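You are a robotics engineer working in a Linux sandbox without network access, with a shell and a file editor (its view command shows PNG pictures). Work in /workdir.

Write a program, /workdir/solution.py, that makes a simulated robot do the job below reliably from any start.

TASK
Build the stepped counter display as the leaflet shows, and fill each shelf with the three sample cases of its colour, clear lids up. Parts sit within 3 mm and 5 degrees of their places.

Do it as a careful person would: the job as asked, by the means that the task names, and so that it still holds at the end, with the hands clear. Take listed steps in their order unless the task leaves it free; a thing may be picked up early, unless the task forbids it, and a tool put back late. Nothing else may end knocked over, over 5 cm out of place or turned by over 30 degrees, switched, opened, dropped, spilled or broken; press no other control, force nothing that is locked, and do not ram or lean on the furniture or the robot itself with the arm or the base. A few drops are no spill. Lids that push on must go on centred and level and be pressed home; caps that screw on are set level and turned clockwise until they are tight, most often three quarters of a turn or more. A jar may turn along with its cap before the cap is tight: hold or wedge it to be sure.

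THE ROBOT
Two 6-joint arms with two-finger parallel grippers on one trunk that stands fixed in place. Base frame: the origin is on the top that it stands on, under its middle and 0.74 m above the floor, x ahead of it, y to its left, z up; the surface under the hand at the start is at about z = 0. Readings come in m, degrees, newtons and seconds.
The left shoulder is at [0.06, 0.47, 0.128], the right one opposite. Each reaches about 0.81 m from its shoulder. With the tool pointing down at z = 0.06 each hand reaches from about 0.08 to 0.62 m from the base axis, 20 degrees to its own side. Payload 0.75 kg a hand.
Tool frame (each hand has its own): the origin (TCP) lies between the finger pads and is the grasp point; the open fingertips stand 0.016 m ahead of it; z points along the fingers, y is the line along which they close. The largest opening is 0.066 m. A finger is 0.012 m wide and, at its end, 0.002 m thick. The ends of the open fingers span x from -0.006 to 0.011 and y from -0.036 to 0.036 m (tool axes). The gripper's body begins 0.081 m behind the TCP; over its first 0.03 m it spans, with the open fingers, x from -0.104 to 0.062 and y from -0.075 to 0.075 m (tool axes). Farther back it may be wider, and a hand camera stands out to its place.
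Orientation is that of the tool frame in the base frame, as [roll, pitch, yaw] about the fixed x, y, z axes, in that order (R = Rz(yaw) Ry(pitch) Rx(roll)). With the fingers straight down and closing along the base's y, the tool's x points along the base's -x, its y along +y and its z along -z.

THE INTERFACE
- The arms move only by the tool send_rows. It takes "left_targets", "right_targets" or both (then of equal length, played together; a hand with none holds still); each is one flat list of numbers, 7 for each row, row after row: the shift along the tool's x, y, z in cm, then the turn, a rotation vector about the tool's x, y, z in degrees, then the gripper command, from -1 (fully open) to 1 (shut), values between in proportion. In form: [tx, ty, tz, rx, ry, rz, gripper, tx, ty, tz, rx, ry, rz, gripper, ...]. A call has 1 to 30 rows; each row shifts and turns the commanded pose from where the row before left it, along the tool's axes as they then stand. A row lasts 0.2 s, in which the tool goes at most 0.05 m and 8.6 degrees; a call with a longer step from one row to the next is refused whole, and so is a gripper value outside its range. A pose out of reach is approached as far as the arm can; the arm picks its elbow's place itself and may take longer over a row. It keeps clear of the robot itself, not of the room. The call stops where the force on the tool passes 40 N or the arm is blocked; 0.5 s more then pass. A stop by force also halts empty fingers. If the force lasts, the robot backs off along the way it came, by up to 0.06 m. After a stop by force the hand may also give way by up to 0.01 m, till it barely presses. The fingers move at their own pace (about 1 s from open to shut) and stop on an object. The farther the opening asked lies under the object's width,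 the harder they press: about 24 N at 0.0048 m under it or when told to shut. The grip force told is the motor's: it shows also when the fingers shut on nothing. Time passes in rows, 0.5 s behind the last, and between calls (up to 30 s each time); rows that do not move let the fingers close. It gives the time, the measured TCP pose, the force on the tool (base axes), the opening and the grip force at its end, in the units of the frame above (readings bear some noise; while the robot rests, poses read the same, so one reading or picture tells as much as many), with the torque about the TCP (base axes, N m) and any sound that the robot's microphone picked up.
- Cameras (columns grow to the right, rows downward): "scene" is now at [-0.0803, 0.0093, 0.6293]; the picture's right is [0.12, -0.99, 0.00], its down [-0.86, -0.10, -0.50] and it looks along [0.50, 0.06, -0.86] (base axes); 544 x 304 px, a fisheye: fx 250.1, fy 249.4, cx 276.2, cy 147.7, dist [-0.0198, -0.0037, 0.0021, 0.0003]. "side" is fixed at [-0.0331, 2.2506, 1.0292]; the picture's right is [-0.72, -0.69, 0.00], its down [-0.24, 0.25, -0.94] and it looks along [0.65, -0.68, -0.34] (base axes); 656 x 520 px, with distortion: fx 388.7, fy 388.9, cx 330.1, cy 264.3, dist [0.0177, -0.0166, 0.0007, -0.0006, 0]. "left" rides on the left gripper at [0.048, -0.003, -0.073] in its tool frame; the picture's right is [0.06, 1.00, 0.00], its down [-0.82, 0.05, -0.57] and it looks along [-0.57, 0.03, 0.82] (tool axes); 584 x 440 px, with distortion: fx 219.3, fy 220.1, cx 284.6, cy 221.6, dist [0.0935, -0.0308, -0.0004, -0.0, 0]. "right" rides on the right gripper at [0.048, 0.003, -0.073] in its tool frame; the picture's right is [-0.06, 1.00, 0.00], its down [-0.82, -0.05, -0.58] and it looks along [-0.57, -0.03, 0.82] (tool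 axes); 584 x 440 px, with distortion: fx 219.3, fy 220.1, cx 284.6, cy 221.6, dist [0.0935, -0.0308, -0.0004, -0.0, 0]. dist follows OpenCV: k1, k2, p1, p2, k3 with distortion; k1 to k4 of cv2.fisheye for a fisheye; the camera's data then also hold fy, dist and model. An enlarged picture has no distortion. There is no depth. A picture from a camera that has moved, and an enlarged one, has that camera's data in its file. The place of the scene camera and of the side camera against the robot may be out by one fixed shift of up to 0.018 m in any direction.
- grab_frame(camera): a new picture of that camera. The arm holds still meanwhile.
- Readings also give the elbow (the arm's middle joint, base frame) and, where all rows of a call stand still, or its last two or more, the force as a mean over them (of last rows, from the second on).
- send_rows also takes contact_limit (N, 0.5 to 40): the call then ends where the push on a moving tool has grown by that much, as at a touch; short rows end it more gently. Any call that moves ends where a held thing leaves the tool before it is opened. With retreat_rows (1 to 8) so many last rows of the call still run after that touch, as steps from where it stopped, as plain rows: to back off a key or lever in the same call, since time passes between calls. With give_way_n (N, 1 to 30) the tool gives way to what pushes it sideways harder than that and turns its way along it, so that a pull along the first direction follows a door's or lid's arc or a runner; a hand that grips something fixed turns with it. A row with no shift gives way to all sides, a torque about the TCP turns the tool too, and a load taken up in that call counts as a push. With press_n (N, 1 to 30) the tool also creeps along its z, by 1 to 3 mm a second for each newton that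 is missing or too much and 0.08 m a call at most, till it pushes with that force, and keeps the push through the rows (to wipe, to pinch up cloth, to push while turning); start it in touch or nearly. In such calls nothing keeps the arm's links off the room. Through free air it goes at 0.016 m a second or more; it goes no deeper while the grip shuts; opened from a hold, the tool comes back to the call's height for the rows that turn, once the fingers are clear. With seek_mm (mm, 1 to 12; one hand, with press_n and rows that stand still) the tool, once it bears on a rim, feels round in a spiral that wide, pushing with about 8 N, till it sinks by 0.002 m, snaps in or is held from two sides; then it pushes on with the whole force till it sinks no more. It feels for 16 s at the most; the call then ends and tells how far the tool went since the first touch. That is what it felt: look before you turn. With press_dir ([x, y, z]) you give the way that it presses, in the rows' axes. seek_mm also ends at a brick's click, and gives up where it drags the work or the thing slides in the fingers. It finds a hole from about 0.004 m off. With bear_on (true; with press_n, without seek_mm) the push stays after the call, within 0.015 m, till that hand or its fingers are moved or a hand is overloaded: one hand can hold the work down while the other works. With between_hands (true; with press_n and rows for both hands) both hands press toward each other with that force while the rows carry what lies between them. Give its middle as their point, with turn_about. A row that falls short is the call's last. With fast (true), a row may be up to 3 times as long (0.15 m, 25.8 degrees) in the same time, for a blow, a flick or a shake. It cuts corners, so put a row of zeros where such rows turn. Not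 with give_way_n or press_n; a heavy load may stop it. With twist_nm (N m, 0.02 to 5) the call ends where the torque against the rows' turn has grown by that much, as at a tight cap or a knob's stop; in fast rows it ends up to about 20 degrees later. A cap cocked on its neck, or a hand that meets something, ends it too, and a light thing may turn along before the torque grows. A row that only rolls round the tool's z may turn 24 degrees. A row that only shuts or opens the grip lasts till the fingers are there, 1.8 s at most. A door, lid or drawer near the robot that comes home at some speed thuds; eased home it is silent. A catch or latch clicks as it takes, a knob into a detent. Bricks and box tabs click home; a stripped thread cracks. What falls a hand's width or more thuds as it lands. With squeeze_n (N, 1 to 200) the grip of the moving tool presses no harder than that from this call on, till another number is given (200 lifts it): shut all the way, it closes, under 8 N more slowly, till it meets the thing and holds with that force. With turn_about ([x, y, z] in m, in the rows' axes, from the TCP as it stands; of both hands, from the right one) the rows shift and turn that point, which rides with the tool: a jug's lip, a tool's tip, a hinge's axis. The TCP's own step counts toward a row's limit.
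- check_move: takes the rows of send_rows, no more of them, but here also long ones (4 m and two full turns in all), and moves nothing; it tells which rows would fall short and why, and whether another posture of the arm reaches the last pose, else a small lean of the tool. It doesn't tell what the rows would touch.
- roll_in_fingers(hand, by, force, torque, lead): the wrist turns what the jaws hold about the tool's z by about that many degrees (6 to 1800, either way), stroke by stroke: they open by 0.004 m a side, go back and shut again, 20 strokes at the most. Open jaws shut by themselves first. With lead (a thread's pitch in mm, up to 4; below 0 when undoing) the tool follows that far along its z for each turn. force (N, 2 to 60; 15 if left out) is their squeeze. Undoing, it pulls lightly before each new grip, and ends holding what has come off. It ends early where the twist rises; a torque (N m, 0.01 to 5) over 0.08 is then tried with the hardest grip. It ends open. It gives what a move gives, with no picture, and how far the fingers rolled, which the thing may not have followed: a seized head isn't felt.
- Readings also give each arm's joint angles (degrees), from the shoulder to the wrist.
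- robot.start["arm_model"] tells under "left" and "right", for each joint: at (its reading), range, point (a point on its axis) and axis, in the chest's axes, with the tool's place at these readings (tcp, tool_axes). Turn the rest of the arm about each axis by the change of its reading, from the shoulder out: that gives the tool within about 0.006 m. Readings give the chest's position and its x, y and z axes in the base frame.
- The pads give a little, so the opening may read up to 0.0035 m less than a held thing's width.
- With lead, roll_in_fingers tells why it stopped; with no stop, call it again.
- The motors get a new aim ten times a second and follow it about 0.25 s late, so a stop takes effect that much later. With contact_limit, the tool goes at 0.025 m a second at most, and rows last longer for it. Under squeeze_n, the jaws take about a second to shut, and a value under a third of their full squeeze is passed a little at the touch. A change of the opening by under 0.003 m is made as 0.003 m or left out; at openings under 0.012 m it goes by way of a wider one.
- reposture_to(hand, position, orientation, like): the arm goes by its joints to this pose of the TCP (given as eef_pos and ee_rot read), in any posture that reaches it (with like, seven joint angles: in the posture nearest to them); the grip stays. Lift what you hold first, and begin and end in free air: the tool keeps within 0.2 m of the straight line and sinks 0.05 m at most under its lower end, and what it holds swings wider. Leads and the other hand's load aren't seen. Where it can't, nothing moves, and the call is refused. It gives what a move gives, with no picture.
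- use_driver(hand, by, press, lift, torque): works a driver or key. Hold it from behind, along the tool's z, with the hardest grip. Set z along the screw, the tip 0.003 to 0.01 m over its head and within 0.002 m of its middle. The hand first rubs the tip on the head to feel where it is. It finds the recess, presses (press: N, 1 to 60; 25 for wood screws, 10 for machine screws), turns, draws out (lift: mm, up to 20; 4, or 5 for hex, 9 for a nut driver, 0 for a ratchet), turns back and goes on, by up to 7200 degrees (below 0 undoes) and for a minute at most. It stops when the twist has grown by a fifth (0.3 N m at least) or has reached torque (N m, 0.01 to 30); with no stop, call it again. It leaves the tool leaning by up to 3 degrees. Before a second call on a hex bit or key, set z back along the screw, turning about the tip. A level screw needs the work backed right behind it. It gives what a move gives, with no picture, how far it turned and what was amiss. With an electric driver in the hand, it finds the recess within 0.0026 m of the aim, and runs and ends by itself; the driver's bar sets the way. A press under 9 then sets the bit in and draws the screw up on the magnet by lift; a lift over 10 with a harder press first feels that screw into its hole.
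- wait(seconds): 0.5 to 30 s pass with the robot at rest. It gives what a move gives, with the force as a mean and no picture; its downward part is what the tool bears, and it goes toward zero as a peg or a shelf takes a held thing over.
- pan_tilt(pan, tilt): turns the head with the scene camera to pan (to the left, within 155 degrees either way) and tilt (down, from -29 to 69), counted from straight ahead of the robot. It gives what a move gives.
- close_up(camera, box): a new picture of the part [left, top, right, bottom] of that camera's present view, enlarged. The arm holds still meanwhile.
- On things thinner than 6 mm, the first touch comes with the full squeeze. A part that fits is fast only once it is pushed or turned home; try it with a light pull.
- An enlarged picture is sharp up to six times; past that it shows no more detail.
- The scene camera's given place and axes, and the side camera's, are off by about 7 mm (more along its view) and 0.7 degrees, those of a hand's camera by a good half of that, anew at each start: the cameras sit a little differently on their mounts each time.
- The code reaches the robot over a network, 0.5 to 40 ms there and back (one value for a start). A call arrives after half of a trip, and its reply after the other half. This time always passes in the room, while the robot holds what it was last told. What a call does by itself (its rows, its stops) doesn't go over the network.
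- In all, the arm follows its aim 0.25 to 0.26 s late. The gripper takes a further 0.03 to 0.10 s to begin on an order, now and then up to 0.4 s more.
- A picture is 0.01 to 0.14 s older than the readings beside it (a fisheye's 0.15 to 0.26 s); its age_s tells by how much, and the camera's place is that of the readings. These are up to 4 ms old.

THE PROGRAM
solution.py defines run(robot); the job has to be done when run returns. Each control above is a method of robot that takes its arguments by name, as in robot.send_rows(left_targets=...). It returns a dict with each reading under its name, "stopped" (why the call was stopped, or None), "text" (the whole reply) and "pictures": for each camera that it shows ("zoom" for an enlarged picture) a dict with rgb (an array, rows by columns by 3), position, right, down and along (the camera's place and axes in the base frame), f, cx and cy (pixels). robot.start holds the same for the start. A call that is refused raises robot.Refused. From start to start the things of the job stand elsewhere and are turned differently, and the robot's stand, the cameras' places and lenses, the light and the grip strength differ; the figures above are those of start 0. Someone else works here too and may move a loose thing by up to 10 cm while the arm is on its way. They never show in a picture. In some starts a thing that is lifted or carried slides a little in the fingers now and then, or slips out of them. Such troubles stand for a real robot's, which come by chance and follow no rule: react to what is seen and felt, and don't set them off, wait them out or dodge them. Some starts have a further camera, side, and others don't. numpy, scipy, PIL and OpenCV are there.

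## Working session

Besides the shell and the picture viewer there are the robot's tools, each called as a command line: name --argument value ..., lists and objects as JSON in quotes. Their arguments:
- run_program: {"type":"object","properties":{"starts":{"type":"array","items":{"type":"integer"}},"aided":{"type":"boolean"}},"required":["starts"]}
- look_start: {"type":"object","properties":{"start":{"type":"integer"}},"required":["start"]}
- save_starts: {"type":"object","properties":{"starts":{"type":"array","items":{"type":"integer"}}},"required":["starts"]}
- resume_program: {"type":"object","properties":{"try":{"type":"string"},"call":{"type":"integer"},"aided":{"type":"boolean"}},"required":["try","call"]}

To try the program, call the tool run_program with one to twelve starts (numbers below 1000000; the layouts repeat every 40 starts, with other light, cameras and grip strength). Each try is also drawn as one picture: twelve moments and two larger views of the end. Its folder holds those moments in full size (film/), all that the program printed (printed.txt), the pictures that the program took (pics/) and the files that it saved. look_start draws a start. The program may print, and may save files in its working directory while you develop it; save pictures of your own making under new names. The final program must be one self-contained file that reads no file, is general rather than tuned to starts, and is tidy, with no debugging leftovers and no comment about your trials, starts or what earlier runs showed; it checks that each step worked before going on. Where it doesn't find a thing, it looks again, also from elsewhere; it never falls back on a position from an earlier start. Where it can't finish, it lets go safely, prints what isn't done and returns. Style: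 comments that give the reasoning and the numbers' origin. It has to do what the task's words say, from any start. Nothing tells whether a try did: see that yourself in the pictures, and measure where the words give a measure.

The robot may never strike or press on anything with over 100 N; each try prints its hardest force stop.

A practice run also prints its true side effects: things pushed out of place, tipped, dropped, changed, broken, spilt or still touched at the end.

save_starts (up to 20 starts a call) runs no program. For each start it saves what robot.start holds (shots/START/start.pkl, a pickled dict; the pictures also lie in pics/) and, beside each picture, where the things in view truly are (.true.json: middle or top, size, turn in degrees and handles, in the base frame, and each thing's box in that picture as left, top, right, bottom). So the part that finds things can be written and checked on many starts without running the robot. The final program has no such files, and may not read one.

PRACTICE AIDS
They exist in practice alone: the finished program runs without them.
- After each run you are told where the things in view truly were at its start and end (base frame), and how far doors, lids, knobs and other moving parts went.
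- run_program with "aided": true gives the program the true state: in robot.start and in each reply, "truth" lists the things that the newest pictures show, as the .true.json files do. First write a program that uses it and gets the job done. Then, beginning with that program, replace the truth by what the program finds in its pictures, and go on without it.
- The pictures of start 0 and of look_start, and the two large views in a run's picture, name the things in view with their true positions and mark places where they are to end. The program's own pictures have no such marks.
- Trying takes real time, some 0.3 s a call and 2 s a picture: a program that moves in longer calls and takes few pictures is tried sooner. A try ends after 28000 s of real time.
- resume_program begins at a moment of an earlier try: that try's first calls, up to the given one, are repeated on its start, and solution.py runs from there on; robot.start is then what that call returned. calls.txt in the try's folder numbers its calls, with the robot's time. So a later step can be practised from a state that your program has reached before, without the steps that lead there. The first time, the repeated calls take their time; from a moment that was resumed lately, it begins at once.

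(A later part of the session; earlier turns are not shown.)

```bash
cd /workdir; for s in 4 6 8; do echo "== $s"; dev/tr 41:$s 6 2 190; done; echo == 5; dev/tr 41:5 7 1 190
```

```text
== 4
  seen [-1.6 -0.7 15.0 -0.2 0.0 0.0]
[20] look left plinth q0.74 all0.71 [[127] [32 42 40] [85]] held0.64 by [0.2 -0.2 0.2 0.1 -0.1 -0.1] [0.6 0.3 -0.1 -0.1 -6.1 -0.2]
  seen [-3.6 -0.6 9.3 -0.2 1.3 0.5]
  lower [0.4 0.1 14.9] [1.2 0.4 14.7] [0.8 0.1 12.9] [-0.9 -0.4 -0.1]
[21] look left plinth q0.73 all0.70 [[131] [29 50 50] [79 78]] held0.63 by [-1.4 0.6 -0.3 0.0 0.1 -0.1] [0.8 0.2 1.5 -0.0 -7.1 -0.0]
  seen [0.6 -0.2 -0.6 -0.5 -0.1 0.1]
TROUBLE the cheek has turned too far in the fingers
STATE 4 call 232
  lower [1.0 -0.3 18.9] [0.9 -0.4 17.1] [1.0 -0.5 15.1] [1.4 -1.1 13.3] [1.9 -1.2 11.6] [2.5 -1.8 11.7] [2.6 -2.0 11.7]
refind cheek wood q0.25 c0.29 [-1.6 -1.0 -0.1 -0.0 -0.0 0.7] GONE
display [('ch' 0.66)]
display [('ch' 0.66)]
TROUBLE the wood cheek is nowhere to be seen
== 6
easel [283.2 -48.4  -0.3] -11.5 0.72
tray [532.5 239.9   0.9] -1.4 0.88
tray [ 541.2 -349.4    0.7] 3.4 0.76
STATE 1 call 21
easel [0.0 0.0 0.0 0.0 0.0 0.0]
[1] look right plinth q0.00 all0.58 [[1 5 6] []]  by [3.3 -12.6 3.8 2.2 2.5 -4.6] 
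TROUBLE the plinth is not where it was
STATE 2 call 33
easel [-0.7 0.2 0.0 0.0 0.0 -0.1]
[2] look right plinth q0.00 all0.61 [[0 5 6] []]  by [10.8 -15.8 -5.0 3.4 2.6 -2.9] 
TROUBLE the plinth is not where it was
== 8
stroke right [-1.1 88.0 30.1 -179.0 0.0 18.8] 11 11
[42] look right plinth q0.51 all0.51 [[5 34 21] [55 48 60] [72 68 62]]  by [-0.4 33.4 -4.2 2.0 -0.3 -0.0] 
[43] look right plinth q0.46 all0.47 [[49 48 44] [55 59 54] [58 44 35]]  by [1.7 2.7 -3.9 -1.6 0.6 1.3] 
at plinth [-1.4 -0.2 -2.1 -0.2 -0.2 0.5]
opening 18.2
refind plinth wood q0.34 c0.99 [43.5 -9.9 -0.4 -0.0 -0.0 15.4] GONE
TROUBLE the plinth is not where it was
--
[46] look right shelf q0.58 all0.60 [[24 109 106]]  by [1.5 10.6 -2.1 -0.3 -1.3 -0.2] 
[47] look right shelf q0.57 all0.56 [[107 92 103]]  by [-0.8 -0.0 0.2 0.2 0.3 0.2] 
at shelf [-0.6 0.3 -0.7 0.1 0.2 -0.2]
opening 47.1
lifted 47.1 [515.2 -269.2 36.0 -0.2 -0.3 9.0]
[48] look right plinth q0.36 all0.43 [[50] [83 33 30] [86 120 121] [128 57 55] [-4 -3 -7] [11 2 -11] [12 -27 -12] [124 92]] held0.50 by [3.5 25.1 11.2 2.2 1.4 0.1] [-20.7 -0.2 2.5 0.1 -1.1 0
TROUBLE the plinth is not where it was
== 5
[13] look left plinth q0.76 all0.72 [[138] [28 51 49] [46 46]] held0.63 by [-0.9 -0.3 0.4 -0.0 -0.4 0.3] [0.6 -0.1 0.2 0.1 -2.8 -0.0]
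  seen [2.0 0.2 5.1 -0.1 -3.6 -0.0]
[14] look left plinth q0.80 all0.76 [[146] [51 56 57] [68 69 69]] held0.69 by [0.7 -0.3 -0.7 -0.2 0.4 -0.3] [-0.0 -0.1 1.1 -0.1 -3.1 -0.0]
  seen [0.7 -0.0 20.2 0.3 -0.1 -0.1]
  lower [0.4 -0.1 9.3] [-1.5 0.3 4.3] [-1.2 0.4 4.4] [-0.1 0.6 4.7] [0.9 0.9 4.4] [0.6 1.2 2.2] [0.8 1.3 2.3]
[15] look left plinth q0.74 all0.73 [[138 138] [32 58 52] [44 43]] held0.70 by [-0.7 0.2 0.5 0.1 -0.4 0.2] [1.1 -0.1 -0.1 -0.0 -6.2 0.2]
  seen [1.3 0.2 4.7 0.2 -3.3 0.2]
TROUBLE the cheek has turned too far in the fingers
```

```bash
cd /workdir; dev/lg 41:4 'look|seen|lower|FILL|stand|now|PLACED|TROUB|lifted|stroke|easel' 170 | head -52; echo; dev/lg 41:6 . 150 | head -60 | grep -v "find case"
```

```text
easel [ 287.4 -101.6    0.4] -3.0 0.77
refind easel None q0.76 c1.00 [0.2 0.0 0.1 -0.0 -0.0 0.0] 
stand 0.23 [440.0 -50.0 0.0 0.0 0.0 -60.0] 37.14638285849327
stroke right [-2.4 88.0 29.9 0.0 156.0 0.0] 8 8
look right plinth q0.81 all0.77 [[116 116 118]]  by [10.4 -1.2 -5.4 -1.0 -1.0 0.2] 
look right plinth q0.72 all0.73 [[88 89 91]]  by [1.1 -0.0 -0.6 -0.0 0.3 0.1] 
  now [440.5 -50.6 0.0 0.0 0.0 119.4] 0.5854636200120069
FILL cheek wood [0.0 -88.0 9.0] left 0.91 [530.0 172.7 4.0 -0.0 -0.0 -0.3] [-40.1 0.0 64.6 0.0 164.0 0.0]
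look left cheek q0.69 all0.76 [[11 171 173]]  by [-3.5 -11.8 1.7 -1.7 -0.7 3.3] 
look left cheek q0.75 all0.75 [[137 139]]  by [0.2 0.2 -0.2 0.1 0.1 0.1] 
lifted 4.8999999999999995 [529.7 172.0 39.1 -0.2 0.2 -0.6]
look left plinth q0.78 all0.76 [[130] [59 58 58] [115 116 116]] held0.69 by [-2.1 -0.2 0.8 0.1 -0.0 -0.1] [-0.2 0.3 -0.7 0.1 -0.0 -0.0]
  seen [1.4 -0.5 30.4 -0.1 -0.0 -0.0]
look left plinth q0.79 all0.77 [[110] [61 61 62] [121]] held0.71 by [-0.1 0.2 0.4 -0.0 0.1 0.0] [-0.1 0.2 -0.6 0.1 -0.1 0.0]
  seen [0.3 -0.4 22.2 -0.1 0.1 -0.0]
  lower [-0.6 -0.2 11.2] [-0.1 -0.5 10.4] [0.5 -0.4 8.6] [0.7 -0.0 6.6] [-0.3 -0.1 2.3] [0.4 -0.3 1.6] [-0.1 -0.2 -0.4]
look left plinth q0.69 all0.70 [[71] [62 60 60] [96 96 95]] held0.70 by [-0.0 0.4 -0.8 0.2 -0.3 -0.2] [-0.0 0.2 -0.1 0.1 0.6 -0.0]
  seen [-0.6 -0.1 -0.3 -0.3 0.2 -0.2]
look left cheek q0.62 all0.70 [[89] [86 85] [80 80 81]]  by [0.1 -0.2 0.7 -0.2 0.2 0.0] 
PLACED cheek wood [-0.3 0.0 -0.0 -0.1 -0.1 -0.2] 0.5 0.2
FILL cheek wood [0.0 88.0 9.0] left 0.91 [530.2 124.1 3.9 -0.0 0.0 -0.5] [-40.1 0.0 64.6 0.0 164.0 0.0]
look left cheek q0.82 all0.76 [[158 159 157]]  by [-0.1 0.3 -0.1 -0.1 -0.1 0.0] 
look left cheek q0.74 all0.80 [[157 158 158]]  by [-0.2 -0.3 0.2 -0.0 0.1 -0.0] 
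lifted 4.8999999999999995 [529.5 125.1 37.5 -0.0 0.1 -0.6]
look left plinth q0.80 all0.78 [[163] [53 55 54] [89 88 88]] held0.72 by [-1.0 -0.8 -0.8 -0.2 -0.2 -0.0] [-0.1 0.5 1.4 -0.2 0.4 -0.1]
  seen [0.2 -0.1 29.4 0.4 0.1 0.4]
look left plinth q0.75 all0.75 [[135] [58 58 47] [86 86]] held0.73 by [0.4 0.1 0.6 0.1 -0.0 -0.1] [-0.1 0.3 1.4 -0.1 0.4 -0.0]
  seen [-0.8 -1.0 19.5 -0.2 0.2 -0.2]
  lower [0.3 0.1 7.2] [1.0 0.3 7.2] [0.6 0.4 5.4] [0.6 0.7 3.8] [0.2 0.7 1.4] [0.3 0.7 1.4] [0.6 0.9 1.5]
look left plinth q0.75 all0.74 [[133] [36 61 45] [62 63]] held0.69 by [0.1 0.1 1.0 0.3 0.0 -0.0] [0.1 0.4 0.1 0.3 -2.2 -0.0]
  seen [1.6 -0.0 4.1 -0.4 -3.2 0.0]
look left plinth q0.79 all0.77 [[151] [61 62 53] [87 87]] held0.71 by [-0.1 0.2 -0.5 -0.1 -0.1 0.1] [0.1 0.3 0.2 0.1 -2.0 0.1]
  seen [0.3 0.6 23.3 0.3 0.0 0.1]
  lower [1.7 -0.2 10.2] [-0.2 0.7 5.1] [-0.7 0.9 2.3] [-0.7 0.9 2.3] [0.4 1.1 2.6] [0.9 1.1 2.5] [2.3 1.6 2.2]
look left plinth q0.76 all0.72 [[141 141] [20 34 55] [67 67]] held0.62 by [-0.3 -0.2 0.1 0.1 0.3 -0.1] [1.1 0.2 -0.2 0.3 -6.1 0.3]
  seen [3.0 0.1 5.1 0.4 -3.9 0.3]
look left plinth q0.75 all0.70 [[138] [48 50 46] [69 76]] held0.59 by [1.5 -0.6 0.1 0.0 -0.0 -0.2] [0.6 0.3 0.1 0.1 -6.2 0.1]
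  seen [-1.1 -0.2 8.0 0.1 0.5 0.3]
  lower [1.9 0.7 22.6]
look left plinth q0.76 all0.73 [[151] [48 50 49] [83 87]] held0.66 by [0.6 -0.5 -0.3 -0.0 0.2 0.0] [0.9 0.3 -0.1 -0.3 -6.8 -0.0]
  seen [2.0 0.7 22.8 0.4 -1.2 -0.1]
look left plinth q0.76 all0.73 [[134] [53 47 48] [79 85]] held0.66 by [1.1 0.4 1.3 0.2 -0.2 0.1] [1.0 0.3 -0.3 -0.1 -6.8 -0.2]
  seen [-3.1 -1.1 10.6 -0.4 0.3 0.1]
  lower [-2.7 -0.9 13.9] [-2.7 -1.0 14.1] [-2.6 -0.9 14.2] [-1.1 -0.6 14.7]
look left plinth q0.74 all0.71 [[128] [51 49 53] [88 96]] held0.65 by [0.1 -0.1 -0.8 -0.2 0.4 0.0] [1.0 0.2 -0.3 0.0 -6.9 -0.1]
  seen [-1.6 -0.7 15.0 -0.2 0.0 0.0]
look left plinth q0.74 all0.71 [[127] [32 42 40] [85]] held0.64 by [0.2 -0.2 0.2 0.1 -0.1 -0.1] [0.6 0.3 -0.1 -0.1 -6.1 -0.2]
  seen [-3.6 -0.6 9.3 -0.2 1.3 0.5]
  lower [0.4 0.1 14.9] [1.2 0.4 14.7] [0.8 0.1 12.9] [-0.9 -0.4 -0.1]
look left plinth q0.73 all0.70 [[131] [29 50 50] [79 78]] held0.63 by [-1.4 0.6 -0.3 0.0 0.1 -0.1] [0.8 0.2 1.5 -0.0 -7.1 -0.0]
  seen [0.6 -0.2 -0.6 -0.5 -0.1 0.1]
TROUBLE the cheek has turned too far in the fingers

fingers 0.83 [4.1 -1.7 2.3 0.0 0.1 1.0]
fingers 0.9 [0.9 3.2 -0.1 -0.4 0.0 -0.1]
find plinth wood [518.1 -48.4   7.2] -0 q0.74 c1.00
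find shelf yellow [ 646.3 -344.7   10.7] 3 q0.94 c1.00
find shelf pink [ 571.3 -348.5   11. ] -177 q0.94 c1.00
find cheek wood [535.4 168.6  12. ] -1 q0.86 c1.00
find cheek wood [534.9 120.8  11.6] -1 q0.86 c1.00
head [-0.    0.   -2.57  0.03  0.43  0.  ]
easel [283.2 -48.4  -0.3] -11.5 0.72
tray [532.5 239.9   0.9] -1.4 0.88
find header blue [ 432.5 -357.     2.2] 3 q0.80 c0.95
find shelf teal [ 491.8 -352.     4.1] 3 q0.93 c0.99
tray [ 541.2 -349.4    0.7] 3.4 0.76
STATE 1 call 21
refind plinth wood q0.74 c1.00 [-0.2 -0.0 0.1 -0.0 0.1 -0.0] 
refind shelf yellow q0.94 c1.00 [-0.4 -0.1 0.0 -0.0 -0.0 0.0] 
refind shelf pink q0.94 c1.00 [0.3 0.0 0.1 0.0 0.0 -0.0] 
refind cheek wood q0.82 c0.92 [0.1 0.2 -0.0 0.0 -0.0 0.0] 
refind cheek wood q0.80 c1.00 [-0.1 -0.2 -0.0 0.0 -0.0 -0.0] 
refind easel None q0.75 c1.00 [0.1 0.1 0.0 -0.0 -0.0 0.0] 
refind tray None q0.80 c1.00 [-0.1 -0.2 0.0 -0.0 -0.0 -0.0] 
refind header blue q0.93 c0.94 [-0.3 0.4 0.0 -0.0 -0.0 0.0] 
refind shelf teal q0.93 c1.00 [0.1 0.1 0.0 -0.0 -0.0 0.0] 
refind tray None q0.80 c1.00 [1.1 -0.2 -0.1 -0.0 0.1 0.1] 
easel [0.0 0.0 0.0 0.0 0.0 0.0]
look right plinth q0.00 all0.58 [[1 5 6] []]  by [3.3 -12.6 3.8 2.2 2.5 -4.6] 
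TROUBLE the plinth is not where it was
STATE 2 call 33
refind plinth wood q0.74 c1.00 [-0.0 -0.1 0.1 -0.0 0.1 -0.0] 
refind shelf yellow q0.94 c1.00 [0.1 0.0 0.0 -0.0 -0.0 0.0] 
refind shelf pink q0.94 c1.00 [-0.0 0.1 0.0 0.0 0.0 0.0] 
refind cheek wood q0.82 c0.93 [0.0 -0.0 -0.0 0.0 -0.0 -0.0] 
refind cheek wood q0.79 c1.00 [-0.2 0.1 -0.0 -0.0 -0.0 -0.0] 
refind easel None q0.73 c1.00 [-0.4 0.1 -0.1 -0.0 -0.1 -0.1] 
refind tray None q0.81 c1.00 [0.7 0.0 0.2 0.0 -0.1 0.3] 
refind header blue q0.94 c0.95 [-2.1 1.2 -0.1 0.0 -0.0 0.1] 
refind shelf teal q0.93 c1.00 [0.0 -0.0 -0.0 -0.0 -0.0 -0.0] 
refind tray None q0.80 c1.00 [0.6 -0.3 0.0 -0.0 0.0 -0.1] 
```

```bash
cd /workdir; cat > dev/ins.py <<'E'
# ins.py KIND RUN... : each lowering of that kind of part: believed x,y near first touch -> seen after
import sys,glob,re,numpy as np
kind=sys.argv[1]; depth={'cheek':12,'shelf':10,'case':6,'header':30}[kind]; n=ok=0; V='v' in sys.argv
for run in [r for r in sys.argv[2:] if r!='v']:
  for f in sorted(glob.glob(f'/workdir/runs/{int(run):03d}_start*/log.txt')):
    cur=None; low=None; out=[]
    for l in open(f):
        w=l.split()
        if w[0]=='FILL': cur=w[1]; low=None; out+=['|']*(cur==kind)
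        if cur!=kind: continue
        if w[0]=='lower': low=np.array([eval(x) for x in re.findall(r'\[.*?\]',l)])
        elif w[0]=='seen' and low is not None:
            s=eval(l[l.index('['):]); good=s[2]+86*abs(np.radians(s[4 if kind=='cheek' else 3]))*(kind!='case')<min(depth-3,7)
            n+=1; ok+=good; t=low[np.argmin(abs(low[:,2]-depth+1))] if len(low) else [9,9]
            out.append(f'{t[0]},{t[1]}>'+('ok' if good else 'X')+(f'{s[0]},{s[1]},{s[2]},{s[3]},{s[4]}'.join('()') if V or not good else '')); low=None
    print(f.split('/')[3][1:].replace('_start',':'),*out)
print(ok,'of',n)
E
python3 dev/ins.py cheek 39 40 41;  python3 dev/ins.py shelf 40 41; python3 dev/ins.py header 41; python3 dev/ins.py case 41 | sed 's/[-0-9.,]*>ok/./g'
```

```text
39:0 | 0.4,0.3>ok | -0.5,-0.0>ok
39:10 | 0.3,0.2>X(4.0,-0.2,22.7,0.2,-1.5) 0.4,0.5>ok | -0.2,0.2>X(2.0,0.8,13.3,0.1,-0.4) -0.0,-0.1>ok
39:3 | 1.2,-0.2>ok | 1.5,1.1>X(1.6,1.3,15.7,0.0,-0.4) -0.1,-0.2>ok
39:5 | 0.1,0.6>X(0.8,-0.1,7.9,0.1,-1.0) 0.3,0.0>ok | -0.5,0.1>X(0.4,0.0,7.5,-0.3,-0.2) 1.4,-0.3>X(1.7,0.4,7.2,-0.1,-1.5) -0.8,-0.5>ok
40:0 | 3.2,-0.8>X(3.0,-0.4,20.4,-0.5,-0.7) -0.1,-0.6>ok | 3.1,0.4>X(3.0,1.1,9.5,0.3,-0.8) 0.9,0.1>X(0.4,0.5,6.3,0.6,-0.6) 0.5,0.2>ok
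40:10 | -0.8,-0.0>ok | 0.2,-0.2>ok
40:3 | -0.5,0.3>ok | 1.6,1.0>X(1.2,0.8,14.9,-0.0,-0.4) -0.5,0.2>ok
40:5 | 0.7,0.1>X(0.6,-0.0,8.6,-0.4,-0.3) 0.1,-0.6>ok | -1.2,-0.9>X(3.2,1.9,15.4,0.2,-0.6) 0.1,0.2>ok
41:10 | 0.3,0.1>X(0.8,0.1,5.9,0.1,-2.2) 2.8,-0.3>X(2.7,0.1,12.3,0.1,-0.2) -0.6,0.2>ok | -1.2,0.2>X(0.8,0.5,16.9,-0.1,-0.3) -0.2,-0.2>ok
41:2 | 0.4,0.7>ok | 0.1,-0.7>ok
41:4 | -0.6,-0.2>ok | 0.3,0.1>X(1.6,-0.0,4.1,-0.4,-3.2) 1.7,-0.2>X(3.0,0.1,5.1,0.4,-3.9) 1.9,0.7>X(2.0,0.7,22.8,0.4,-1.2) -2.7,-0.9>X(-1.6,-0.7,15.0,-0.2,0.0) 0.8,0.1>ok
41:5 | 0.3,0.4>ok | 2.2,0.8>X(2.0,0.2,5.1,-0.1,-3.6) 0.4,-0.1>X(1.3,0.2,4.7,0.2,-3.3) | 1.3,0.1>X(1.8,-0.0,10.4,0.2,-0.6) 1.0,0.7>ok
41:6
41:7 | -0.1,0.5>X(0.7,-0.0,7.4,-0.3,-1.0) 1.9,-0.6>X(1.7,-0.6,15.6,0.0,-0.2) 0.3,0.4>ok | 0.4,0.8>X(1.9,1.4,11.7,0.0,-0.4) -0.5,-0.1>ok
41:8 | 3.6,-0.2>X(3.8,-0.1,8.6,0.2,-1.2) 0.2,0.1>X(0.8,-0.8,10.0,-0.5,-1.3) 0.3,0.1>ok | -1.6,-0.8>X(1.6,-1.2,16.0,0.6,-0.8) 0.7,0.6>X(0.6,0.1,13.3,-0.0,-1.0) 0.7,1.1>ok | -0.0,0.3>ok
41:9 | 0.6,-0.1>ok | -0.6,-1.0>X(0.3,-0.5,16.8,0.4,0.1) -0.7,0.3>ok
31 of 61
40:0 | -0.2,0.3>X(-0.8,1.5,10.8,4.1,0.0) -0.1,0.2>ok | -0.2,-0.4>ok | | | | | | -0.2,0.3>ok
40:10 | -1.1,0.4>ok | -0.3,0.1>ok | | -0.4,1.2>X(-0.4,-1.2,12.9,0.0,-0.3) 0.5,-0.4>ok
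40:3 | -0.3,0.6>X(-0.5,1.0,7.0,1.2,0.4) -0.6,-0.3>ok | -0.2,-0.4>ok | 0.9,-0.6>ok
40:5 | 0.9,-1.3>ok | -0.3,-0.3>ok | -0.4,0.2>ok
41:10 | -0.0,-0.3>ok | -0.2,1.4>X(0.0,2.0,12.3,0.4,-0.2) 0.8,0.1>ok | 0.2,0.3>ok
41:2 | -0.1,0.1>ok | 0.8,-0.4>X(-0.4,0.7,7.1,0.3,0.0) -0.2,0.5>ok | | 0.4,-0.4>ok
41:4
41:5 | 0.7,0.6>ok | 0.8,0.6>ok | -0.6,-0.3>ok
41:6
41:7 | 1.5,1.4>X(1.3,2.4,7.2,0.2,-0.2) 1.4,0.0>ok | 0.6,-0.0>ok | | -0.4,-0.2>ok
41:8 | | | | -1.3,0.5>X(-4.2,-0.1,11.2,-1.4,0.7) 3.3,1.0>ok
41:9 | 0.2,-0.7>ok | 0.5,0.1>ok | 0.2,-0.3>ok
28 of 35
41:10 | | -1.3,0.2>ok
41:2 | 0.8,0.7>ok | 0.4,0.1>ok
41:4
41:5 | | -0.8,-0.1>ok
41:6
41:7 | | 0.4,1.3>X(1.2,1.5,15.0,-0.1,-2.5) -0.6,0.4>ok
41:8
41:9 | 0.2,-2.2>X(-0.3,-2.4,24.8,-0.0,-0.3) 0.7,-4.1>X(0.2,-2.8,24.9,1.6,-0.8) -0.0,-0.3>X(0.1,0.3,20.5,-0.1,-0.5) 0.1,-1.1>X(-0.0,2.0,9.5,1.1,-0.9) -0.5,-0.3>ok
6 of 11
41:10 | . | . | . | . | . | . | . | . | .
41:2 | . | -0.3,-0.3>X(-1.5,-0.9,5.3,-0.5,0.7) . | . | -1.6,-0.6>X(-1.4,-0.6,9.9,-0.4,0.7) . | . | . | . | 0.5,-0.2>X(0.3,-0.6,6.7,-0.7,-0.2) . | .
41:4
41:5 | . | . | . | . | . | . | . | . | .
41:6
41:7 | | . | -0.3,-0.1>X(-0.5,-0.3,4.0,-0.2,0.0) 0.8,0.7>X(-0.9,-1.2,5.3,-0.4,0.8) . | -0.9,0.4>X(1.4,-1.1,8.0,-0.3,0.2) . | . | | . | . | . | . | .
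41:8
41:9 | . | . | . | . | -1.0,-1.0>X(-0.9,-1.1,5.1,0.1,0.4) 0.7,0.4>X(-1.8,-0.1,12.1,-0.1,0.5) . | 0.6,-0.4>X(0.8,-0.5,3.8,-0.8,-0.2) . | . | . | -1.1,-0.4>X(1.0,0.2,17.6,0.2,-0.7) -0.4,0.6>X(0.4,1.0,4.5,-0.0,-0.0) .
45 of 56
```

```bash
cd /workdir; ls; wc -l src/*.py dev/*.py; cat solution.py
```

```text
dev
pics
runs
shots
solution.py
src
start0
    96 src/a_geom.py
    72 src/b_chain.py
   501 src/c_vision.py
   178 src/d_shapes.py
   241 src/e_arm.py
   301 src/f_scene.py
   193 src/g_plan.py
   242 src/h_work.py
   227 src/i_build.py
    47 dev/cal.py
    46 dev/calib.py
    22 dev/dv.py
     5 dev/ed.py
    70 dev/ex.py
    66 dev/ex2.py
    48 dev/fake.py
    70 dev/harness.py
    17 dev/ins.py
    34 dev/kin.py
    19 dev/kin0.py
    19 dev/mock.py
    22 dev/mosaic.py
    11 dev/ov.py
    16 dev/plot.py
    59 dev/pshapes.py
    24 dev/rect.py
    21 dev/sheet.py
    11 dev/sheet2.py
    20 dev/smoke.py
     9 dev/sv.py
    14 dev/t1.py
    17 dev/t10.py
     6 dev/t10f.py
    35 dev/t11.py
    14 dev/t12.py
    10 dev/t13.py
    11 dev/t14.py
    25 dev/t15.py
    16 dev/t16.py
    32 dev/t17.py
    21 dev/t18.py
    14 dev/t19.py
    10 dev/t2.py
     9 dev/t20.py
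    12 dev/t21.py
     8 dev/t22.py
    34 dev/t23.py
    20 dev/t24.py
    41 dev/t25.py
    22 dev/t3.py
    19 dev/t4.py
    23 dev/t5.py
    32 dev/t6.py
    14 dev/t7.py
     9 dev/t8.py
    21 dev/t9.py
    16 dev/tile.py
     6 dev/whole.py
    22 dev/why.py
    22 dev/world.py
  3262 total
import sys; sys.path.insert(0,'/workdir/dev')
from harness import *
import i_build
watch(i_build.Builder)
@guarded
def run(robot): i_build.run(Proxy(robot))
```

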